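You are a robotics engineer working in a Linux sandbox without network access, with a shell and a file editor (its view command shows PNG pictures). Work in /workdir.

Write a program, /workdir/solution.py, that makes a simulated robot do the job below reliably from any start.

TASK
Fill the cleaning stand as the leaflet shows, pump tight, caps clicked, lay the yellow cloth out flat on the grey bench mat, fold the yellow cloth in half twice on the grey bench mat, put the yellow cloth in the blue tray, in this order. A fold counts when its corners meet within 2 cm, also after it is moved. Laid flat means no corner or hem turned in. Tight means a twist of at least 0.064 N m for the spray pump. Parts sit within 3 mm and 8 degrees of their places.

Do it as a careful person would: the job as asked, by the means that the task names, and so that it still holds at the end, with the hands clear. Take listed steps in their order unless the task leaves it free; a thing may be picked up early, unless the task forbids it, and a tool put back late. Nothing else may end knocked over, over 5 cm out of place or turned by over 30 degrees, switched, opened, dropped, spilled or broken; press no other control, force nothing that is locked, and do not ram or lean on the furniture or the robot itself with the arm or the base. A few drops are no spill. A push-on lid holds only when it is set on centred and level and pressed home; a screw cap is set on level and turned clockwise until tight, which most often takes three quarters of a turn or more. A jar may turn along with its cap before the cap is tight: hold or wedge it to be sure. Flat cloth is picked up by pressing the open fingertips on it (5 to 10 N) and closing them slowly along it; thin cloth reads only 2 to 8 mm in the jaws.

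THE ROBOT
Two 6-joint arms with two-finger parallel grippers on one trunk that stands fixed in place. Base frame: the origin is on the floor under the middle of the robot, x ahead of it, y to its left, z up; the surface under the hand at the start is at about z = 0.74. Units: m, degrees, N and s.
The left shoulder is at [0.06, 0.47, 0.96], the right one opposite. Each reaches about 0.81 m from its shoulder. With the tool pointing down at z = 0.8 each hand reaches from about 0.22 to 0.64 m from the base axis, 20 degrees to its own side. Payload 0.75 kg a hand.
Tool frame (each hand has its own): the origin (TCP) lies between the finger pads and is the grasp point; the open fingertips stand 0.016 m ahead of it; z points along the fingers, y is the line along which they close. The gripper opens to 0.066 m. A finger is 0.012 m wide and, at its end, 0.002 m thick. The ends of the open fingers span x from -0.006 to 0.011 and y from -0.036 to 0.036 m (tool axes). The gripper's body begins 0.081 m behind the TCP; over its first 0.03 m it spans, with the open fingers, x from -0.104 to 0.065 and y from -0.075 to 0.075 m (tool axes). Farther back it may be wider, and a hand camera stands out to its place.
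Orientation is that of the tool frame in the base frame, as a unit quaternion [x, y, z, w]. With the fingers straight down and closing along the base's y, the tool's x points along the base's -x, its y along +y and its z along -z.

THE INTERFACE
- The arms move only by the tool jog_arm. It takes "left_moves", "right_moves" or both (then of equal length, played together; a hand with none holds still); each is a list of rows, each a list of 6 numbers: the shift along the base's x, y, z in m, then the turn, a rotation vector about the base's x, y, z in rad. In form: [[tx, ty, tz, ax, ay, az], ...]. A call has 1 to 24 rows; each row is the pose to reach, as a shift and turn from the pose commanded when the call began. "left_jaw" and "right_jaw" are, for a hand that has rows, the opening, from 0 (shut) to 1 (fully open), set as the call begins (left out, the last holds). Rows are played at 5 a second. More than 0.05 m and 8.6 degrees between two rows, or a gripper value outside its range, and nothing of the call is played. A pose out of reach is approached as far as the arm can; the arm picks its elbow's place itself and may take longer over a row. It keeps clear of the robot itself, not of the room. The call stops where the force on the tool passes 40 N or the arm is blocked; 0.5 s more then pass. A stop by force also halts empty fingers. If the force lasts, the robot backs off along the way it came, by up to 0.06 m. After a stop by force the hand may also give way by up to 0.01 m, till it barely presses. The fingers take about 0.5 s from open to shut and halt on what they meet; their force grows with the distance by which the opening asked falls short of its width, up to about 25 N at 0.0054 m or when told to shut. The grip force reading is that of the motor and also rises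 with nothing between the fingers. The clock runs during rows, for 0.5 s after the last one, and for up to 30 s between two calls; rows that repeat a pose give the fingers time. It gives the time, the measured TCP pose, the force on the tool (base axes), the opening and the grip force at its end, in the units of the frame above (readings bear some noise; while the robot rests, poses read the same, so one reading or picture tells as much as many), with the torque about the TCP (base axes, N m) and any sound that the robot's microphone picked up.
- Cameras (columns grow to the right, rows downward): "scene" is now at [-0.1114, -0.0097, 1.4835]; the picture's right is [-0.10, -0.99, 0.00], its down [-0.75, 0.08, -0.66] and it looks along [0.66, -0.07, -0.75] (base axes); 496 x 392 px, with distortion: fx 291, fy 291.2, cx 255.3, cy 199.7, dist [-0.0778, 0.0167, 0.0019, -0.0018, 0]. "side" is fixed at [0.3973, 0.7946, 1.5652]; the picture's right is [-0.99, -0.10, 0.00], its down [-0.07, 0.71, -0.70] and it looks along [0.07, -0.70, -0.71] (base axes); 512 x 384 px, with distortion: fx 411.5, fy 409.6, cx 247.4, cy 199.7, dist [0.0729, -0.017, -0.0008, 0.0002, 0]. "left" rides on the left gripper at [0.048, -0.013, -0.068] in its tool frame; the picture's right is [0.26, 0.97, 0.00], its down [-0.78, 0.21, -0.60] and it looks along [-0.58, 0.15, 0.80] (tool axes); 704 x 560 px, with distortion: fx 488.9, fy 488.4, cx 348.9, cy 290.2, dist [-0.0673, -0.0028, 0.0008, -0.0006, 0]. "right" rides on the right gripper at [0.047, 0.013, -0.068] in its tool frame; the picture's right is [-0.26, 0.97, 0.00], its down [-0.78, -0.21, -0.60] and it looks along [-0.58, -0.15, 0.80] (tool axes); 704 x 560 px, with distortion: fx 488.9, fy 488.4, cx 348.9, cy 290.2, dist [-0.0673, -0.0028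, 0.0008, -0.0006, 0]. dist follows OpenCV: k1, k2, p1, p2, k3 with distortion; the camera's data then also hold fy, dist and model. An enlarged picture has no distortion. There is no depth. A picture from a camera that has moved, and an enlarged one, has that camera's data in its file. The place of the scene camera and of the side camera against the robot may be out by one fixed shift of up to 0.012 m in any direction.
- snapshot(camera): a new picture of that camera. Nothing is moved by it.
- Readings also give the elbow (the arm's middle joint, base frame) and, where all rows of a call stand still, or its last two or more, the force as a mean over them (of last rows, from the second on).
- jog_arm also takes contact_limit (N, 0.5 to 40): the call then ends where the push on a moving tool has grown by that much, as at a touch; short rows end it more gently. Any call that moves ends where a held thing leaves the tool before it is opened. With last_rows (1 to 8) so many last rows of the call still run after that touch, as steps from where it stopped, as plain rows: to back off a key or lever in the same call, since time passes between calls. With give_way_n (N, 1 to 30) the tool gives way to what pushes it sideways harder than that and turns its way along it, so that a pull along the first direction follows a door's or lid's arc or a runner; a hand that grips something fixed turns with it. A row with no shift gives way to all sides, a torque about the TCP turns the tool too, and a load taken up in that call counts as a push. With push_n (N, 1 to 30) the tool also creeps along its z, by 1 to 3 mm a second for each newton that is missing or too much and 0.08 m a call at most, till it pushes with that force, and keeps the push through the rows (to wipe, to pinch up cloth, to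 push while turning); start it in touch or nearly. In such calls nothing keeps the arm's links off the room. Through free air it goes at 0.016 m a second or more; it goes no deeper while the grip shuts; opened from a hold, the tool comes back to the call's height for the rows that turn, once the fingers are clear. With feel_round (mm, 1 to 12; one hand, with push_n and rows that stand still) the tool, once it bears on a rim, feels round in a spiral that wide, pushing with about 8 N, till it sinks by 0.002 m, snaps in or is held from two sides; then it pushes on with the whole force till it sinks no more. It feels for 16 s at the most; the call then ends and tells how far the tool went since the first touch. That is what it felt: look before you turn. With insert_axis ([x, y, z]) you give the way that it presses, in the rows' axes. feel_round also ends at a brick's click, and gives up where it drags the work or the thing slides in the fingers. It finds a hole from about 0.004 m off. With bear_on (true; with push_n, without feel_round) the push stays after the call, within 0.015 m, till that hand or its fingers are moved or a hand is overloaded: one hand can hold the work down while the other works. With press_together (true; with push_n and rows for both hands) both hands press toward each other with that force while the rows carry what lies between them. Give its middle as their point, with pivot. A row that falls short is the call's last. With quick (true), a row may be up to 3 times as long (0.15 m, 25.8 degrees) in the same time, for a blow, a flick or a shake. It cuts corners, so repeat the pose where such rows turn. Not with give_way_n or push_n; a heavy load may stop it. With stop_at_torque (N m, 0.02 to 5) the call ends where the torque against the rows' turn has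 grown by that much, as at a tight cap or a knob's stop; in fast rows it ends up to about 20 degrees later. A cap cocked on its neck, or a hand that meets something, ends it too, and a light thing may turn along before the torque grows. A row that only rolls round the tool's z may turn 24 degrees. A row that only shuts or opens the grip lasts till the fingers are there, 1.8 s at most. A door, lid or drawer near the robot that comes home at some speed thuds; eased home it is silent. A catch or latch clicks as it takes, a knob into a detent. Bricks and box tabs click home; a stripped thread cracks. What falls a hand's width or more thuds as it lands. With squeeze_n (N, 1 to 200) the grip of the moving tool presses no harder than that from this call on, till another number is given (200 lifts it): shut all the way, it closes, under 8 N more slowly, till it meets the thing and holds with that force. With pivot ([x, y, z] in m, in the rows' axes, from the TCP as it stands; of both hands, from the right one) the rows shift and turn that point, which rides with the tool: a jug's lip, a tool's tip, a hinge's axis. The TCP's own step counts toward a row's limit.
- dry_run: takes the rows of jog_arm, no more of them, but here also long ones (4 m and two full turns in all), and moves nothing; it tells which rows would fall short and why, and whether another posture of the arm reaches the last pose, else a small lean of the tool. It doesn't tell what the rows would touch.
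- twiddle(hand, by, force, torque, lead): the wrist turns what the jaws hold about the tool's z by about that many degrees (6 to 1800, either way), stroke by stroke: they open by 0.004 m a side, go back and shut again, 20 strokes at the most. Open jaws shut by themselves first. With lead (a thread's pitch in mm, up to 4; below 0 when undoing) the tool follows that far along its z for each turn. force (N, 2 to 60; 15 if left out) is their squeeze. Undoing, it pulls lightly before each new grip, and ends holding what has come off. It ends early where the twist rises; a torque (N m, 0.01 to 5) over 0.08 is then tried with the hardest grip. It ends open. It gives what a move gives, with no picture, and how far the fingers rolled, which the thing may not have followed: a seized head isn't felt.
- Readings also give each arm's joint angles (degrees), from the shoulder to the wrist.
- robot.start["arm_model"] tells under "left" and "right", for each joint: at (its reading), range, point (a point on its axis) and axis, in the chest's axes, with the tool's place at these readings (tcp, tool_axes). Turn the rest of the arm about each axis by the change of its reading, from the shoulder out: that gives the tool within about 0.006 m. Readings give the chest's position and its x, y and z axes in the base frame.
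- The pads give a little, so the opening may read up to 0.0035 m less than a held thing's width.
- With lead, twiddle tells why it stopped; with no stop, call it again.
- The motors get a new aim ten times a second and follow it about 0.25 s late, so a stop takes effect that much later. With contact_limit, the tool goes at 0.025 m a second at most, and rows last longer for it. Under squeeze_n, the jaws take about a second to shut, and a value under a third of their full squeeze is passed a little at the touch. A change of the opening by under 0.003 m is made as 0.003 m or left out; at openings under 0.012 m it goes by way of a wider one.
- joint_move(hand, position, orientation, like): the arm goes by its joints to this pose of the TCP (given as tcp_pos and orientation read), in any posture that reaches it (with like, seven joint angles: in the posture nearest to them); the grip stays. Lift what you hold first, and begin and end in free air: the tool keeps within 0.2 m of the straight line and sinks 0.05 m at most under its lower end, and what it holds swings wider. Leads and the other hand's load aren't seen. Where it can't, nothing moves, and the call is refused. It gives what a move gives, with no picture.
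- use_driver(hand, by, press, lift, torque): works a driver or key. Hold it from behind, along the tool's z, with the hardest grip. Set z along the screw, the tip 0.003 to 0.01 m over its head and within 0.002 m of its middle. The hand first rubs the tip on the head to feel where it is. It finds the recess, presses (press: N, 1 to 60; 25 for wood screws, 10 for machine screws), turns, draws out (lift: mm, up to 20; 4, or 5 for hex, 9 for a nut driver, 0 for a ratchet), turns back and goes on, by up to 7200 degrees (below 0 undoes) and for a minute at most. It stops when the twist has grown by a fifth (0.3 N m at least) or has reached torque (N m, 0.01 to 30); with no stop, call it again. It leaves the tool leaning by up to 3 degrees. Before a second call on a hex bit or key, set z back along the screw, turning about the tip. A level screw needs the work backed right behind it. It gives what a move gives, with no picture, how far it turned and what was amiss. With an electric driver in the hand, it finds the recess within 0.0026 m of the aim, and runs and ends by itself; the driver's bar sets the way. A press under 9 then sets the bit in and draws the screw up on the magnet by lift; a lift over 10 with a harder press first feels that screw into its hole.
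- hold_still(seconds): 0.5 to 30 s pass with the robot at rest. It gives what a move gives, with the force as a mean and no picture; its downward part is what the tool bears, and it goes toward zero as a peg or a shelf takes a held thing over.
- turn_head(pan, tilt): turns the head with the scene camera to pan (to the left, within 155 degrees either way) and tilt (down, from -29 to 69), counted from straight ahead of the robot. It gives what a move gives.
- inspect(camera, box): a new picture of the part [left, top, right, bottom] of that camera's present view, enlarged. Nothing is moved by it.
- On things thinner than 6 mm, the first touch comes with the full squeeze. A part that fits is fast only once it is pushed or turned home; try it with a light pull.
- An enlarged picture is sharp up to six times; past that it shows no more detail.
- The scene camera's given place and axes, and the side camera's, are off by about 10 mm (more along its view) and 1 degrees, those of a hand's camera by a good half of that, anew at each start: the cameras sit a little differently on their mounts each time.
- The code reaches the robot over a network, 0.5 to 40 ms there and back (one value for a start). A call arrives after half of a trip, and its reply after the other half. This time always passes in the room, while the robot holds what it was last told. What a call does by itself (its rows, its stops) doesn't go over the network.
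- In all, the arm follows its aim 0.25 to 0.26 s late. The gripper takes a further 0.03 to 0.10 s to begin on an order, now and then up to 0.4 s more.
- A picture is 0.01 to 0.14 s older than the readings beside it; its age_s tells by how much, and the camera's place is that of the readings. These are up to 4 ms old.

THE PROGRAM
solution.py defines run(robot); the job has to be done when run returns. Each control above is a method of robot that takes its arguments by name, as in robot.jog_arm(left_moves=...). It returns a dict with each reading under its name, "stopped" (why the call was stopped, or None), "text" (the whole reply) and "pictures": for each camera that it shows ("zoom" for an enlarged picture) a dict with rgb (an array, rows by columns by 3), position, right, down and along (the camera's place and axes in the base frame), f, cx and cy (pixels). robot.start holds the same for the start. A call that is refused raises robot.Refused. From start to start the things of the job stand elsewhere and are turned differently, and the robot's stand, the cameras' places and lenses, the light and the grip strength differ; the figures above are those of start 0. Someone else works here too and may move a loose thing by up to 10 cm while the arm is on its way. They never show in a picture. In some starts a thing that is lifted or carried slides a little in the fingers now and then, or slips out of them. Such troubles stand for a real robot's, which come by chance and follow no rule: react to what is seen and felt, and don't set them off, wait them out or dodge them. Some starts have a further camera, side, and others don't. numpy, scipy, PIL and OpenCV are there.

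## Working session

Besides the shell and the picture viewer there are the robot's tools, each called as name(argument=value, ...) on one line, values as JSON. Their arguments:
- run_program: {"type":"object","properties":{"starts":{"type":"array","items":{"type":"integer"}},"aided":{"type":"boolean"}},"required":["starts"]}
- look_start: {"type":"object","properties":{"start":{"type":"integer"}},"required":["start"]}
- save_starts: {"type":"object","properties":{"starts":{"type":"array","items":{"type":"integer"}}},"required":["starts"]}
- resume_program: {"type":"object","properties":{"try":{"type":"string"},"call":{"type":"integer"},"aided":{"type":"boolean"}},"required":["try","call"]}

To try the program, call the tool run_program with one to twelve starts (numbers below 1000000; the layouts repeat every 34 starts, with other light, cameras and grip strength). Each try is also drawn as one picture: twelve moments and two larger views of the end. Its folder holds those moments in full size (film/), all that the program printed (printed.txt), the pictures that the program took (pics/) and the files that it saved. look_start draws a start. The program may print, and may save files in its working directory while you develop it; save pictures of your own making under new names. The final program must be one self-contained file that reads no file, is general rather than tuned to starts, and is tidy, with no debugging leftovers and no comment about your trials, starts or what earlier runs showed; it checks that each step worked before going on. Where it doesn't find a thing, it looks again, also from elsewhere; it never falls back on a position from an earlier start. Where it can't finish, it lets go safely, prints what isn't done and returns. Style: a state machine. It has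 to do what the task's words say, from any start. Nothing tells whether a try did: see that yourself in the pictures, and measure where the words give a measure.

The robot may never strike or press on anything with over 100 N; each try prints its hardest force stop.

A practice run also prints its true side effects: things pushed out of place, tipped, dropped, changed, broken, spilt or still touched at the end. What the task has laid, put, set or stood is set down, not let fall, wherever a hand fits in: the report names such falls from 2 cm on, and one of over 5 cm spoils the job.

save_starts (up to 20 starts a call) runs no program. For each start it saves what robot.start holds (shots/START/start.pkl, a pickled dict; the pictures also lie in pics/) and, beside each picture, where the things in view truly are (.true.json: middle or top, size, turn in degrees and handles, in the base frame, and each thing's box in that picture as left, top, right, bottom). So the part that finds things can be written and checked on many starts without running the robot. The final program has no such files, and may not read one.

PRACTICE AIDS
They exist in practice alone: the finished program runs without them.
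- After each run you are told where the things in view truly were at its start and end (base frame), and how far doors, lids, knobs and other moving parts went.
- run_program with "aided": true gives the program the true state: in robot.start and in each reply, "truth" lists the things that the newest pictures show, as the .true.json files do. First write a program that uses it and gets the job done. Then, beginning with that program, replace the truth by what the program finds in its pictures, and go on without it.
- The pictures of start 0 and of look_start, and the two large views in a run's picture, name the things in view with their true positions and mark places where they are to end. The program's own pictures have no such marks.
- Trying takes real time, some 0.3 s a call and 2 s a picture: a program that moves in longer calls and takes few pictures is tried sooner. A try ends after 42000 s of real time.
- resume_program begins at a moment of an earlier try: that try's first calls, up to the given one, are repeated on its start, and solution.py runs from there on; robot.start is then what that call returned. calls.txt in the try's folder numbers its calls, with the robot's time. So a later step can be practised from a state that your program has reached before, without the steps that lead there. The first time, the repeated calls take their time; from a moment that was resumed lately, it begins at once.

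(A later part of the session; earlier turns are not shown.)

run_program(starts=[71,38,8,25,1,16,15,10], aided=true)

```text
start 71: the program ran to its end; ended at 418 s after 333 calls; force stops 12, the hardest at 43 N; side effects: care cloth is still touched; picture: runs/013_start71/film.png
truly, at the start (base frame, m): spray bottle middle [0.382, -0.014, 0.781], turned -131.0 degrees; swab tube middle [0.389, 0.378, 0.778], turned -170.0 degrees; dust blower middle [0.52, 0.348, 0.799], turned -173.0 degrees; dust brush middle [0.319, 0.265, 0.799], turned -104.0 degrees; spray pump middle [0.479, 0.242, 0.753], turned -81.0 degrees; blue cap middle [0.397, 0.231, 0.751], turned 74.0 degrees; green cap middle [0.325, 0.05, 0.748], turned -130.0 degrees; yellow cloth middle [0.517, -0.12, 0.759], its own corners [[0.489, -0.031, 0.743], [0.553, -0.105, 0.743], [0.608, -0.157, 0.767], [0.397, -0.114, 0.743]], 32% lying open; grey bench mat top [0.595, -0.07, 0.74], turned -90.0 degrees; care tray top [0.445, -0.382, 0.744], turned -90.0 degrees; drilled block middle [0.312, 0.236, 0.772], turned -104.0 degrees; blue tray middle [0.445, -0.382, 0.751], turned -90.0 degrees
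truly, at the end (base frame, m): spray bottle middle [0.549, 0.257, 0.786], turned 162.0 degrees; swab tube middle [0.549, 0.173, 0.783], turned 106.0 degrees; dust blower middle [0.549, 0.126, 0.804], turned -66.0 degrees; dust brush middle [0.549, 0.209, 0.8], turned -128.0 degrees; spray pump middle [0.549, 0.257, 0.803], turned 135.0 degrees; blue cap middle [0.549, 0.257, 0.841], turned 114.0 degrees; green cap middle [0.549, 0.173, 0.819], turned -155.0 degrees; yellow cloth middle [0.38, -0.03, 0.947], its own corners [[0.408, -0.034, 0.754], [0.398, -0.096, 0.921], [0.403, -0.052, 1.121], [0.328, 0.012, 0.866]], 10% lying open; grey bench mat top [0.595, -0.07, 0.74], turned -90.0 degrees; care tray top [0.445, -0.382, 0.744], turned -90.0 degrees

start 38: the program ran to its end; ended at 543 s after 375 calls; force stops 0; side effects: none; picture: runs/013_start38/film.png
truly, at the start (base frame, m): spray bottle middle [0.468, 0.112, 0.781], turned -49.0 degrees; swab tube middle [0.382, -0.029, 0.778], turned 61.0 degrees; dust blower middle [0.436, 0.243, 0.799], turned -73.0 degrees; dust brush middle [0.308, 0.294, 0.799], turned -95.0 degrees; spray pump middle [0.317, 0.069, 0.753], turned -139.0 degrees; blue cap middle [0.391, 0.063, 0.751], turned 61.0 degrees; green cap middle [0.527, 0.338, 0.748], turned 148.0 degrees; yellow cloth middle [0.451, -0.13, 0.757], its own corners [[0.428, -0.039, 0.743], [0.486, -0.118, 0.743], [0.571, -0.22, 0.743], [0.319, -0.146, 0.743]], 37% lying open; grey bench mat top [0.595, -0.07, 0.74], turned -90.0 degrees; care tray top [0.445, -0.382, 0.744], turned -90.0 degrees; drilled block middle [0.305, 0.264, 0.772], turned -95.0 degrees; leaflet middle [0.715, 0.164, 0.873], turned -75.0 degrees
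truly, at the end (base frame, m): spray bottle middle [0.549, 0.257, 0.786], turned -36.0 degrees; swab tube middle [0.549, 0.173, 0.783], turned -153.0 degrees; dust blower middle [0.55, 0.127, 0.804], turned 64.0 degrees; dust brush middle [0.55, 0.209, 0.8], turned -118.0 degrees; spray pump middle [0.549, 0.257, 0.803], turned 150.0 degrees; blue cap middle [0.549, 0.257, 0.841], turned 82.0 degrees; green cap middle [0.549, 0.173, 0.819], turned 112.0 degrees; yellow cloth middle [0.447, -0.373, 0.758], its own corners [[0.526, -0.293, 0.747], [0.516, -0.289, 0.751], [0.5, -0.312, 0.766], [0.491, -0.318, 0.747]], 29% lying open; grey bench mat top [0.595, -0.07, 0.74], turned -90.0 degrees; care tray top [0.445, -0.382, 0.744], turned -90.0 degrees; phone frame middle [0.345, 0.545, 0.756], turned -90.0 degrees; thumb nut middle [0.385, 0.707, 0.751], turned -90.0 degrees; glass back middle [0.45, 0.545, 0.753], turned -90.0 degrees; large parts board middle [0.463, 0.545, 0.746], turned -90.0 degrees; press bar middle [0.313, 0.795, 0.756], turned -90.0 degrees; blue tray middle [0.445, -0.382, 0.751], turned -90.0 degrees

start 8: the program ran to its end; ended at 559 s after 391 calls; force stops 0; side effects: none; picture: runs/013_start8/film.png
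truly, at the start (base frame, m): spray bottle middle [0.364, -0.03, 0.781], turned 83.0 degrees; swab tube middle [0.516, -0.089, 0.778], turned 148.0 degrees; dust blower middle [0.307, 0.033, 0.799], turned 104.0 degrees; dust brush middle [0.297, 0.297, 0.799], turned -105.0 degrees; spray pump middle [0.441, 0.132, 0.753], turned -107.0 degrees; blue cap middle [0.299, 0.101, 0.751], turned -134.0 degrees; green cap middle [0.368, 0.198, 0.748], turned -93.0 degrees; yellow cloth middle [0.477, -0.208, 0.758], its own corners [[0.453, -0.117, 0.743], [0.508, -0.197, 0.743], [0.59, -0.309, 0.753], [0.354, -0.204, 0.743]], 35% lying open; grey bench mat top [0.545, -0.12, 0.74], turned -90.0 degrees; care tray top [0.395, -0.432, 0.744], turned -90.0 degrees; drilled block middle [0.29, 0.268, 0.772], turned -105.0 degrees; blue tray middle [0.395, -0.432, 0.751], turned -90.0 degrees
truly, at the end (base frame, m): spray bottle middle [0.499, 0.207, 0.786], turned 60.0 degrees; swab tube middle [0.499, 0.123, 0.783], turned -120.0 degrees; dust blower middle [0.499, 0.078, 0.804], turned 80.0 degrees; dust brush middle [0.499, 0.159, 0.8], turned -128.0 degrees; spray pump middle [0.499, 0.207, 0.803], turned 173.0 degrees; blue cap middle [0.499, 0.207, 0.841], turned -118.0 degrees; green cap middle [0.499, 0.123, 0.819], turned -130.0 degrees; yellow cloth middle [0.397, -0.416, 0.757], its own corners [[0.467, -0.347, 0.747], [0.475, -0.361, 0.766], [0.468, -0.342, 0.757], [0.46, -0.341, 0.751]], 26% lying open; grey bench mat top [0.545, -0.12, 0.74], turned -90.0 degrees; care tray top [0.395, -0.432, 0.744], turned -90.0 degrees; phone frame middle [0.295, 0.495, 0.756], turned -90.0 degrees; thumb nut middle [0.335, 0.657, 0.751], turned -90.0 degrees;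 press bar middle [0.263, 0.745, 0.756], turned -90.0 degrees; glass back middle [0.4, 0.495, 0.753], turned -90.0 degrees; blue tray middle [0.395, -0.432, 0.751], turned -90.0 degrees; large parts board middle [0.413, 0.495, 0.746], turned -90.0 degrees

start 25: the program ran to its end; ended at 1341 s after 899 calls; force stops 0; side effects: none; picture: runs/013_start25/film.png
truly, at the start (base frame, m): spray bottle middle [0.342, -0.159, 0.781], turned -93.0 degrees; swab tube middle [0.397, 0.064, 0.778], turned -70.0 degrees; dust blower middle [0.541, 0.23, 0.799], turned 0.0 degrees; dust brush middle [0.319, 0.132, 0.799], turned -105.0 degrees; spray pump middle [0.452, -0.044, 0.753], turned 70.0 degrees; blue cap middle [0.345, 0.218, 0.751], turned -48.0 degrees; green cap middle [0.399, 0.187, 0.748], turned 96.0 degrees; yellow cloth middle [0.413, -0.23, 0.761], its own corners [[0.39, -0.146, 0.743], [0.443, -0.23, 0.743], [0.531, -0.309, 0.747], [0.296, -0.205, 0.746]], 25% lying open; grey bench mat top [0.595, -0.22, 0.74], turned -90.0 degrees; care tray top [0.445, -0.532, 0.744], turned -90.0 degrees; drilled block middle [0.311, 0.103, 0.772], turned -105.0 degrees; blue tray middle [0.445, -0.532, 0.751], turned -90.0 degrees; phone frame middle [0.345, 0.395, 0.756], turned -90.0 degrees; glass back middle [0.45, 0.395, 0.753], turned -90.0 degrees; large parts board middle [0.463, 0.395, 0.746], turned -90.0 degrees
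truly, at the end (base frame, m): spray bottle middle [0.549, 0.107, 0.786], turned -59.0 degrees; swab tube middle [0.549, 0.023, 0.783], turned -70.0 degrees; dust blower middle [0.55, -0.024, 0.804], turned -47.0 degrees; dust brush middle [0.549, 0.059, 0.8], turned -125.0 degrees; spray pump middle [0.549, 0.107, 0.805], turned 47.0 degrees; blue cap middle [0.549, 0.107, 0.842], turned -37.0 degrees; green cap middle [0.549, 0.023, 0.819], turned -123.0 degrees; yellow cloth middle [0.375, -0.153, 0.756], its own corners [[0.403, -0.144, 0.786], [0.368, -0.28, 0.743], [0.525, -0.118, 0.743], [0.418, -0.232, 0.748]], 36% lying open; grey bench mat top [0.595, -0.22, 0.74], turned -90.0 degrees; care tray top [0.445, -0.532, 0.744], turned -90.0 degrees; press bar middle [0.313, 0.645, 0.756], turned -90.0 degrees; thumb nut middle [0.385, 0.557, 0.751], turned -90.0 degrees; press parts board middle [0.353, 0.645, 0.746], turned -90.0 degrees; phone frame middle [0.345, 0.395, 0.756], turned -90.0 degrees; blue tray middle [0.445, -0.532, 0.751], turned -90.0 degrees; press pad middle [0.385, 0.707, 0.754], turned -90.0 degrees

start 1: the program ran to its end; ended at 454 s after 327 calls; force stops 0; side effects: none; picture: runs/013_start1/film.png
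truly, at the start (base frame, m): spray bottle middle [0.298, 0.083, 0.781], turned 149.0 degrees; swab tube middle [0.404, 0.227, 0.778], turned 73.0 degrees; dust blower middle [0.46, 0.429, 0.799], turned 62.0 degrees; dust brush middle [0.304, 0.318, 0.799], turned -71.0 degrees; spray pump middle [0.467, 0.322, 0.753], turned 69.0 degrees; blue cap middle [0.326, 0.399, 0.751], turned 64.0 degrees; green cap middle [0.377, 0.146, 0.748], turned -76.0 degrees; yellow cloth middle [0.427, -0.018, 0.76], its own corners [[0.426, 0.074, 0.743], [0.462, -0.027, 0.743], [0.49, -0.16, 0.743], [0.318, 0.014, 0.743]], 33% lying open; grey bench mat top [0.595, 0.03, 0.74], turned -90.0 degrees; care tray top [0.445, -0.282, 0.744], turned -90.0 degrees; blue tray middle [0.445, -0.282, 0.751], turned -90.0 degrees; drilled block middle [0.314, 0.29, 0.772], turned -71.0 degrees; leaflet middle [0.731, 0.169, 0.873], turned -92.0 degrees
truly, at the end (base frame, m): spray bottle middle [0.549, 0.357, 0.786], turned -45.0 degrees; swab tube middle [0.549, 0.273, 0.783], turned 20.0 degrees; dust blower middle [0.548, 0.227, 0.804], turned 134.0 degrees; dust brush middle [0.549, 0.309, 0.8], turned -106.0 degrees; spray pump middle [0.549, 0.357, 0.803], turned 35.0 degrees; blue cap middle [0.549, 0.357, 0.841], turned 36.0 degrees; green cap middle [0.549, 0.273, 0.819], turned -94.0 degrees; yellow cloth middle [0.441, -0.26, 0.757], its own corners [[0.502, -0.352, 0.747], [0.498, -0.332, 0.747], [0.53, -0.303, 0.747], [0.486, -0.352, 0.755]], 29% lying open; grey bench mat top [0.595, 0.03, 0.74], turned -90.0 degrees; care tray top [0.445, -0.282, 0.744], turned -90.0 degrees; phone frame middle [0.345, 0.645, 0.756], turned -90.0 degrees; glass back middle [0.45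, 0.645, 0.753], turned -90.0 degrees; large parts board middle [0.464, 0.645, 0.746], turned -90.0 degrees; drilled block middle [0.313, 0.29, 0.772], turned -70.0 degrees; thumb nut middle [0.385, 0.807, 0.751], turned -90.0 degrees; blue tray middle [0.445, -0.282, 0.751], turned -90.0 degrees

start 16: the program ran to its end; ended at 570 s after 368 calls; force stops 2, the hardest at 40 N; side effects: care bottle on the floor; care pump on the floor; picture: runs/013_start16/film.png
truly, at the start (base frame, m): spray bottle middle [0.403, 0.169, 0.781], turned -62.0 degrees; swab tube middle [0.44, 0.035, 0.778], turned 96.0 degrees; dust blower middle [0.542, 0.306, 0.799], turned 155.0 degrees; dust brush middle [0.357, 0.306, 0.799], turned -89.0 degrees; spray pump middle [0.436, 0.264, 0.753], turned 95.0 degrees; blue cap middle [0.467, 0.165, 0.751], turned 140.0 degrees; green cap middle [0.487, 0.1, 0.748], turned -77.0 degrees; yellow cloth middle [0.496, -0.118, 0.758], its own corners [[0.467, -0.024, 0.743], [0.532, -0.101, 0.743], [0.611, -0.211, 0.771], [0.37, -0.138, 0.743]], 37% lying open; grey bench mat top [0.645, -0.07, 0.74], turned -90.0 degrees; care tray top [0.495, -0.382, 0.744], turned -90.0 degrees; drilled block middle [0.357, 0.276, 0.772], turned -89.0 degrees; blue tray middle [0.495, -0.382, 0.751], turned -90.0 degrees
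truly, at the end (base frame, m): spray bottle middle [-0.093, 0.573, 0.017], turned 94.0 degrees; swab tube middle [0.599, 0.173, 0.783], turned -180.0 degrees; dust blower middle [0.598, 0.127, 0.804], turned 155.0 degrees; dust brush middle [0.599, 0.209, 0.8], turned -123.0 degrees; spray pump middle [-0.073, 0.575, 0.017], turned -86.0 degrees; blue cap middle [0.467, 0.165, 0.751], turned 140.0 degrees; green cap middle [0.599, 0.173, 0.819], turned -124.0 degrees; yellow cloth middle [0.499, -0.374, 0.756], its own corners [[0.563, -0.29, 0.749], [0.563, -0.288, 0.755], [0.547, -0.301, 0.768], [0.544, -0.297, 0.747]], 26% lying open; grey bench mat top [0.645, -0.07, 0.74], turned -90.0 degrees; care tray top [0.495, -0.382, 0.744], turned -90.0 degrees; phone frame middle [0.395, 0.545, 0.756], turned -90.0 degrees; thumb nut middle [0.435, 0.707, 0.751], turned -90.0 degrees; press bar middle [0.363, 0.795, 0.756], turned -90.0 degrees; glass back middle [0.5, 0.545, 0.753], turned -90.0 degrees; large parts board middle [0.514, 0.545, 0.746], turned -90.0 degrees; blue tray middle [0.495, -0.382, 0.751], turned -90.0 degrees

start 15: the program ran to its end; ended at 489 s after 332 calls; force stops 0; side effects: none; picture: runs/013_start15/film.png
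truly, at the start (base frame, m): spray bottle middle [0.466, 0.103, 0.781], turned 27.0 degrees; swab tube middle [0.468, 0.26, 0.778], turned 50.0 degrees; dust blower middle [0.358, 0.317, 0.799], turned -67.0 degrees; dust brush middle [0.312, 0.19, 0.799], turned -92.0 degrees; spray pump middle [0.332, 0.025, 0.753], turned -118.0 degrees; blue cap middle [0.442, 0.164, 0.751], turned 133.0 degrees; green cap middle [0.399, 0.049, 0.748], turned 65.0 degrees; yellow cloth middle [0.42, -0.142, 0.763], its own corners [[0.398, -0.06, 0.743], [0.448, -0.143, 0.743], [0.534, -0.228, 0.754], [0.303, -0.118, 0.752]], 24% lying open; grey bench mat top [0.595, -0.07, 0.74], turned -90.0 degrees; care tray top [0.445, -0.382, 0.744], turned -90.0 degrees; drilled block middle [0.311, 0.16, 0.772], turned -92.0 degrees; blue tray middle [0.445, -0.382, 0.751], turned -90.0 degrees
truly, at the end (base frame, m): spray bottle middle [0.549, 0.257, 0.786], turned 175.0 degrees; swab tube middle [0.549, 0.173, 0.783], turned -19.0 degrees; dust blower middle [0.55, 0.128, 0.804], turned 52.0 degrees; dust brush middle [0.549, 0.209, 0.8], turned -116.0 degrees; spray pump middle [0.549, 0.257, 0.803], turned -150.0 degrees; blue cap middle [0.549, 0.257, 0.841], turned 135.0 degrees; green cap middle [0.549, 0.173, 0.819], turned 33.0 degrees; yellow cloth middle [0.449, -0.376, 0.757], its own corners [[0.526, -0.305, 0.751], [0.528, -0.313, 0.754], [0.51, -0.339, 0.769], [0.51, -0.297, 0.747]], 28% lying open; grey bench mat top [0.595, -0.07, 0.74], turned -90.0 degrees; phone frame middle [0.345, 0.545, 0.756], turned -90.0 degrees; thumb nut middle [0.385, 0.707, 0.751], turned -90.0 degrees; glass back middle [0.45, 0.545, 0.753], turned -90.0 degrees; large parts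 board middle [0.464, 0.545, 0.746], turned -90.0 degrees; press bar middle [0.313, 0.795, 0.756], turned -90.0 degrees; blue tray middle [0.445, -0.382, 0.751], turned -90.0 degrees; press parts board middle [0.353, 0.795, 0.746], turned -90.0 degrees

start 10: the program ran to its end; ended at 668 s after 467 calls; force stops 0; side effects: none; picture: runs/013_start10/film.png
truly, at the start (base frame, m): spray bottle middle [0.407, -0.151, 0.781], turned 90.0 degrees; swab tube middle [0.346, -0.009, 0.778], turned 175.0 degrees; dust blower middle [0.291, -0.055, 0.799], turned -78.0 degrees; dust brush middle [0.319, 0.206, 0.799], turned -103.0 degrees; spray pump middle [0.513, 0.239, 0.753], turned -179.0 degrees; blue cap middle [0.531, -0.099, 0.751], turned 111.0 degrees; green cap middle [0.401, 0.222, 0.748], turned 126.0 degrees; yellow cloth middle [0.481, -0.236, 0.761], its own corners [[0.46, -0.155, 0.743], [0.509, -0.239, 0.743], [0.593, -0.323, 0.751], [0.371, -0.202, 0.746]], 24% lying open; grey bench mat top [0.595, -0.17, 0.74], turned -90.0 degrees; care tray top [0.445, -0.482, 0.744], turned -90.0 degrees; drilled block middle [0.312, 0.176, 0.772], turned -103.0 degrees; leaflet middle [0.705, -0.081, 0.873], turned -90.0 degrees; blue tray middle [0.445, -0.482, 0.751], turned -90.0 degrees
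truly, at the end (base frame, m): spray bottle middle [0.549, 0.157, 0.786], turned -54.0 degrees; swab tube middle [0.549, 0.073, 0.783], turned -115.0 degrees; dust blower middle [0.548, 0.027, 0.804], turned 148.0 degrees; dust brush middle [0.549, 0.109, 0.8], turned -139.0 degrees; spray pump middle [0.549, 0.157, 0.805], turned -172.0 degrees; blue cap middle [0.549, 0.157, 0.843], turned 123.0 degrees; green cap middle [0.549, 0.073, 0.819], turned 82.0 degrees; yellow cloth middle [0.44, -0.473, 0.756], its own corners [[0.524, -0.407, 0.759], [0.507, -0.417, 0.765], [0.508, -0.415, 0.747], [0.519, -0.413, 0.753]], 27% lying open; grey bench mat top [0.595, -0.17, 0.74], turned -90.0 degrees; care tray top [0.445, -0.482, 0.744], turned -90.0 degrees; press bar middle [0.313, 0.695, 0.756], turned -90.0 degrees; thumb nut middle [0.385, 0.607, 0.751], turned -90.0 degrees; phone frame middle [0.345, 0.445, 0.756], turned -90.0 degrees; press parts board middle [0.353, 0.695, 0.746], turned -90.0 degrees; blue tray middle [0.445, -0.482, 0.751], turned -90.0 degrees; press pad middle [0.385, 0.757, 0.754], turned -90.0 degrees
```

```bash
cd /workdir; ls; ls parts dev; wc -l parts/*; ls runs | tail -20
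```

```text
dev
out
parts
pics
runs
shots
solution.py
start0
dev:
__pycache__
build.py
dv.py
e1.py
e2.py
e3.py
e4.py
e5.py
e6.py
e7.py
e_cloth.py
e_common.py
e_probe.py
fit1.py
fit2.py
harness.py
kin.py
lib0.py
mk.py
mont.py
replay.py
sfm.py
t_a.py
t_cal.py
t_cl0.py
t_cl1.py
t_col.py
t_cplan.py
t_design.py
t_det.py
t_exp.py
t_fing.py
t_fing2.py
t_grip.py
t_k.py
t_lay.py
t_lf.py
t_log.py
t_out.py
t_p2.py
t_p3.py
t_plan.py
t_prof.py
t_prof2.py
t_prof3.py
t_prof4.py
t_r8.py
t_surv.py
t_tau.py
tab.py

parts:
p00_base.py
p10_kin.py
p20_body.py
p30_calib.py
p31_fingers.py
p40_arm.py
p50_shapes.py
p55_things.py
p60_see.py
p65_bench.py
p70_plan.py
p72_mover.py
p75_stand.py
p80_outline.py
p85_cloth.py
p90_job.py
   209 parts/p00_base.py
    60 parts/p10_kin.py
    80 parts/p20_body.py
   166 parts/p30_calib.py
    62 parts/p31_fingers.py
   197 parts/p40_arm.py
   246 parts/p50_shapes.py
   128 parts/p55_things.py
   192 parts/p60_see.py
   140 parts/p65_bench.py
   143 parts/p70_plan.py
    38 parts/p72_mover.py
   324 parts/p75_stand.py
    87 parts/p80_outline.py
   364 parts/p85_cloth.py
   180 parts/p90_job.py
  2616 total
010_start33
010_start5
010_start8
011_start25
012_start10
012_start25
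012_start33
012_start53
012_start68
012_start71
012_start8
012_start90
013_start1
013_start10
013_start15
013_start16
013_start25
013_start38
013_start71
013_start8
```

```bash
cd /workdir; cat parts/p00_base.py parts/p10_kin.py parts/p20_body.py
```

```text
"""Fill the cleaning stand, then flatten, fold and put away the yellow cloth.

The program calibrates both arms and the cameras against each other, finds every thing by
fitting its shape to the pictures, and works through the job as a state machine in which
each state checks its own result. Lengths are in metres, angles in radians.
"""
import itertools
from collections import Counter

import cv2
import numpy as np
from scipy import ndimage
from scipy.optimize import least_squares
from scipy.spatial import cKDTree
from scipy.spatial.transform import Rotation

MM = 1e-3
DEG = np.pi / 180
UP = np.array([0.0, 0.0, 1.0])
TABLE = 0.74
HANDS = ("left", "right")


class Trouble(Exception):
    """A step did not work out; the state machine looks again and retries it."""


def note(*words):
    """Report progress."""
    print(*words)


def probe(*words):
    pass


# ---------------------------------------------------------------- geometry

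def unit(v):
    v = np.asarray(v, float)
    return v / np.maximum(np.linalg.norm(v, axis=-1, keepdims=True), 1e-12)


def length(v):
    return np.linalg.norm(v, axis=-1)


def wrap(angle):
    return (angle + np.pi) % (2 * np.pi) - np.pi


def heading(angle):
    return np.array([np.cos(angle), np.sin(angle), 0.0])


def bearing(v):
    return np.arctan2(v[1], v[0])


def at_height(point, z):
    return np.array([point[0], point[1], z])


def rot_y(a):
    c, s = np.cos(a), np.sin(a)
    return np.array([[c, 0, s], [0, 1, 0], [-s, 0, c]])


def rot_z(a):
    c, s = np.cos(a), np.sin(a)
    return np.array([[c, -s, 0], [s, c, 0], [0, 0, 1]])


def turn(rotvec):
    return cv2.Rodrigues(np.asarray(rotvec, float))[0]


def rotvec_of(matrix):
    return Rotation.from_matrix(matrix).as_rotvec()


def turn_between(a, b):
    """The shortest rotation that takes direction a to direction b."""
    axis = np.cross(a, b)
    return turn(unit(axis) * np.arctan2(length(axis), np.dot(a, b)))


def angle_between(a, b):
    return np.arctan2(length(np.cross(a, b)), np.dot(a, b))


def across(axis):
    """Two unit vectors at right angles to the axis and to each other."""
    first = unit(np.cross(axis, UP if abs(axis[2]) < 0.9 else [1.0, 0.0, 0.0]))
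    return first, np.cross(axis, first)


def frame_along(way):
    return np.c_[(*across(unit(way)), unit(way))]


def tool_down(yaw, tilt=0.0):
    """Fingers down, leaning by tilt toward the heading yaw, along which the camera looks."""
    return rot_z(yaw) @ rot_y(-tilt) @ np.diag([-1.0, 1.0, -1.0])


class Pose:
    """A place p and the axes R, as columns."""

    def __init__(self, p, R):
        self.p = np.array(p, float)
        self.R = np.array(R, float)

    def __mul__(self, other):
        return Pose(self.p + self.R @ other.p, self.R @ other.R)

    def inverse(self):
        return Pose(-self.R.T @ self.p, self.R.T)

    def world(self, points):
        return np.asarray(points) @ self.R.T + self.p

    def local(self, points):
        return (np.asarray(points) - self.p) @ self.R

    def shifted(self, shift):
        return Pose(self.p + shift, self.R)

    def nudged(self, six):
        """Shifted and turned along its own axes."""
        return self * Pose(six[:3], turn(six[3:]))

    def offset_to(self, other):
        """The shift and the rotation vector that lead to the other pose, in base axes."""
        return np.r_[other.p - self.p, rotvec_of(other.R @ self.R.T)]

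    def toward(self, other, share):
        step = self.offset_to(other) * share
        return Pose(self.p + step[:3], turn(step[3:]) @ self.R)


# ---------------------------------------------------------------- pictures

class View:
    """A picture with the camera that took it: its lens, its pose, and the reading that this is based on."""

    def __init__(self, picture, camera, basis, pose):
        self.rgb, self.camera, self.basis, self.pose = picture["rgb"], camera, basis, pose
        self.postures = {}
        self.focal = np.array([picture["f"], picture.get("fy", picture["f"])], float)
        self.centre = np.array([picture["cx"], picture["cy"]], float)
        self.dist = np.array(picture.get("dist", np.zeros(5)), float)
        self.size = np.array(self.rgb.shape[1::-1])
        self.hidden = np.zeros(self.rgb.shape[:2], bool)
        self.cache = {}

    def project(self, points):
        local = self.pose.local(points)
        flat = local[..., :2] / np.maximum(local[..., 2:], 1e-5)
        if self.dist.any():
            k1, k2, p1, p2, k3 = self.dist
            near = np.clip(flat, -1.1, 1.1)
            x, y = near[..., 0], near[..., 1]
            r2 = x * x + y * y
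            gain = r2 * (k1 + r2 * (k2 + r2 * k3))
            flat = flat + np.stack([x * gain + 2 * p1 * x * y + p2 * (r2 + 2 * x * x),
                                    y * gain + 2 * p2 * x * y + p1 * (r2 + 2 * y * y)], -1)
        return flat * self.focal + self.centre

    def undistort(self, pixels):
        flat = (np.asarray(pixels, float) - self.centre) / self.focal
        if not self.dist.any() or not flat.size:
            return flat
        return cv2.undistortPointsIter(flat.reshape(-1, 1, 2), np.eye(3), self.dist, None, None,
                                       (3, 12, 1e-7)).reshape(flat.shape)

    def rays(self, pixels):
        flat = self.undistort(pixels)
        return unit(np.concatenate([flat, np.ones_like(flat[..., :1])], -1) @ self.pose.R.T)

    def on_level(self, pixels, z):
        """Where the rays through these pixels meet the height z."""
        rays = self.rays(pixels)
        return self.pose.p + rays * ((z - self.pose.p[2]) / np.minimum(rays[..., 2], -0.15))[..., None]

    def shows(self, pixels, margin=0):
        """Which pixels lie in the picture and are not hidden by the robot."""
        inside = ((pixels >= margin) & (pixels <= self.size - 1 - margin)).all(-1)
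        return inside & ~self.pick(self.hidden, pixels)

    def pick(self, image, pixels):
        at = np.clip(np.rint(pixels), 0, self.size - 1).astype(int)
        return image[at[..., 1], at[..., 0]]

    def pixel_size(self, point):
        return length(point - self.pose.p) / self.focal[0]


def sample(image, pixels):
    """The image's values at an array (rows, columns, 2) of places between pixels."""
    at = np.ascontiguousarray(pixels, np.float32)
    return cv2.remap(image, at, None, cv2.INTER_LINEAR, borderMode=cv2.BORDER_REPLICATE)


def given_pose(picture):
    u, _, v = np.linalg.svd(np.c_[picture["right"], picture["down"], picture["along"]])
    return Pose(picture["position"], u @ v)


# ---------------------------------------------------------------- the arms' build

SHOULDER = {"left": np.array([0.06, 0.47, 0.96]), "right": np.array([0.06, -0.47, 0.96])}
UPPER_ARM, FOREARM, WRIST_TO_TCP = 0.30585, 0.3, 0.2
ELBOW_CRANK = 11.23 * DEG
JAW_SPAN = 0.066
CAMERA_MOUNT = {
    "left": Pose([0.0476, -0.0126, -0.0685], turn(np.array([-31.15, -23.96, 72.43]) * DEG)),
    "right": Pose([0.0476, 0.0126, -0.0683], turn(np.array([-25.63, -33.39, 100.81]) * DEG)),
}


def chain(hand, q):
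    """The elbow, the wrist, the tool's pose and the joints' axes at the joint angles q."""
    waist = rot_z(q[0])
    upper = waist @ rot_y(q[1])
    fore = upper @ rot_y(q[2])
    rolled = fore @ rot_z(q[3])
    tool = rolled @ rot_y(q[4]) @ rot_z(q[5])
    elbow = SHOULDER[hand] + upper[:, 2] * UPPER_ARM
    wrist = elbow + fore[:, 2] * FOREARM
    axes = np.array([UP, waist[:, 1], waist[:, 1], fore[:, 2], rolled[:, 1], tool[:, 2]])
    return elbow, wrist, Pose(wrist + tool[:, 2] * WRIST_TO_TCP, tool), axes


def forward(hand, q):
    return chain(hand, q)[2]


def jacobian(hand, q):
    elbow, wrist, tool, axes = chain(hand, q)
    pivots = np.array([SHOULDER[hand], SHOULDER[hand], elbow, wrist, wrist, wrist])
    return np.r_[np.cross(axes, tool.p - pivots).T, axes.T]


def inverse(hand, pose):
    """Joint angles for a tool pose, elbow up; the arm is straight where it falls short."""
    to_wrist = pose.p - pose.R[:, 2] * WRIST_TO_TCP - SHOULDER[hand]
    cosine = (to_wrist @ to_wrist - UPPER_ARM ** 2 - FOREARM ** 2) / (2 * UPPER_ARM * FOREARM)
    elbow = np.arccos(min(1.0, max(-1.0, cosine)))
    waist = bearing(to_wrist)
    shoulder = (np.arctan2(np.hypot(*to_wrist[:2]), to_wrist[2])
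                - np.arctan2(FOREARM * np.sin(elbow), UPPER_ARM + FOREARM * np.cos(elbow)))
    m = (rot_z(waist) @ rot_y(shoulder + elbow)).T @ pose.R
    return np.array([waist, shoulder, elbow, np.arctan2(m[1, 2], m[0, 2]),
                     np.arccos(min(1.0, max(-1.0, m[2, 2]))), np.arctan2(m[2, 1], -m[2, 0])])


def read_joints(hand, reply):
    """The motors' angles, from the joint readings and the tool pose reading together."""
    a = np.array(reply[hand + "_joint angles"]) * DEG
    side = -1 if hand == "left" else 1
    q = np.array([side * a[0], a[1] + ELBOW_CRANK, a[3] - ELBOW_CRANK, side * a[4], a[5], side * a[6]])
    read = Pose(reply[hand + "_tcp_pos"], Rotation.from_quat(reply[hand + "_orientation"]).as_matrix())
    weights = np.repeat([1 / (0.25 * MM), 1 / (0.06 * DEG)], 3)
    rows = np.r_[jacobian(hand, q) * weights[:, None], np.eye(6) / (0.03 * DEG)]
    misses = np.r_[forward(hand, q).offset_to(read) * weights, np.zeros(6)]
    return q + np.linalg.lstsq(rows, misses, rcond=None)[0]


# ---------------------------------------------------------------- the gripper's bulk

FINGER_SECTIONS = np.array([[16.3, -2, 9, 2], [-10, -11.5, 13, 14.5], [-45, -24, 19, 26], [-77, -22, 18, 22]]) * MM
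GRIPPER_BOXES = np.array([[[-28, 28], [-75, 75], [-108, -77]], [[-108, -28], [-22, 22], [-135, -98]],
                          [[28, 66], [-27, 27], [-92, -67]], [[-38, 38], [-38, 38], [-228, -108]]]) * MM
FINGERTIP = np.array([0.0035, 0.0, 0.016])


def finger_pieces(width):
    """Both fingers as lists of eight corners, in the tool's axes."""
    return [np.array([[x, side * (width / 2 + y), z] for z, *xs, thick in FINGER_SECTIONS[k:k + 2]
                      for x in xs for y in (0, thick)]) for k in range(3) for side in (-1, 1)]


def body_pieces():
    return [np.array(list(itertools.product(*box))) for box in GRIPPER_BOXES]


def skin(corners, spacing):
    """Points all over the surface of a piece with eight corners."""
    cube = corners.reshape(2, 2, 2, 3)
    shares = [np.linspace(0, 1, int(length(np.diff(cube, axis=k)).max() / spacing) + 2) for k in range(3)]
    grid = np.stack(np.meshgrid(*shares, indexing="ij"), -1).reshape(-1, 3)
    grid = grid[((grid == 0) | (grid == 1)).any(1)]
    weights = np.stack([1 - grid, grid], -1)
    return np.einsum("ni,nj,nk,ijkc->nc", weights[:, 0], weights[:, 1], weights[:, 2], cube)


BODY_SKIN = np.concatenate([skin(piece, 0.02) for piece in body_pieces()])
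FINGER_SKIN = np.concatenate([skin(piece, 0.007 + 0.002 * k) for k, piece in enumerate(finger_pieces(0.002))])


def finger_skin(width):
    return FINGER_SKIN + np.outer(np.sign(FINGER_SKIN[:, 1]), [0, width / 2 - 0.001, 0])


def link_piece(start, end, radius):
    first, second = across(unit(end - start))
    return np.array([p + radius * (a * first + b * second) for p in (start, end) for a in (-1, 1) for b in (-1, 1)])


FOREARM_SKIN = skin(link_piece(np.zeros(3), UP * FOREARM, 0.034), 0.05)


def arm_pieces(hand, q, width):
    """The fingers, the gripper's body, the forearm and the upper arm, in base axes."""
    elbow, wrist, tool, _ = chain(hand, q)
    return ([tool.world(piece) for piece in finger_pieces(width) + body_pieces()]
            + [link_piece(elbow, wrist, 0.036), link_piece(SHOULDER[hand], elbow, 0.05)])


def arm_skin(hand, pose, width):
    """Points on the fingers, then on the gripper's body and the forearm, with the tool at this pose."""
    elbow, wrist, _, _ = chain(hand, inverse(hand, pose))
    return np.r_[pose.world(np.r_[finger_skin(width), BODY_SKIN]), Pose(wrist, frame_along(elbow - wrist)).world(FOREARM_SKIN)]


def hide_pieces(view, pieces):
    """Mark the pixels that these convex pieces cover."""
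    cover = np.zeros(view.hidden.shape, np.uint8)
    for piece in pieces:
        local = view.pose.local(skin(piece, 0.03))
        local = local[unit(local)[:, 2] > 0.25]
        if len(local) > 2:
            cv2.fillConvexPoly(cover, cv2.convexHull(np.rint(view.project(view.pose.world(local))).astype(np.int32)), 1)
    view.hidden = cv2.dilate(cover, np.ones((5, 5), np.uint8)) > 0


def within_reach(hand, pose, bend=16 * DEG):
    """Whether the joints can take the tool there, with some room to their limits."""
    q = inverse(hand, pose)
    return (q[1] < 79 * DEG and bend < q[2] < 136 * DEG and abs(q[3]) < 150 * DEG
            and 10 * DEG < q[4] < 120 * DEG and abs(q[5]) < 166 * DEG)


def fingertip_drop(R, width):
    """How far the fingertips reach below the TCP."""
    return -(np.concatenate(finger_pieces(width)[:2]) @ R[2]).min()
```

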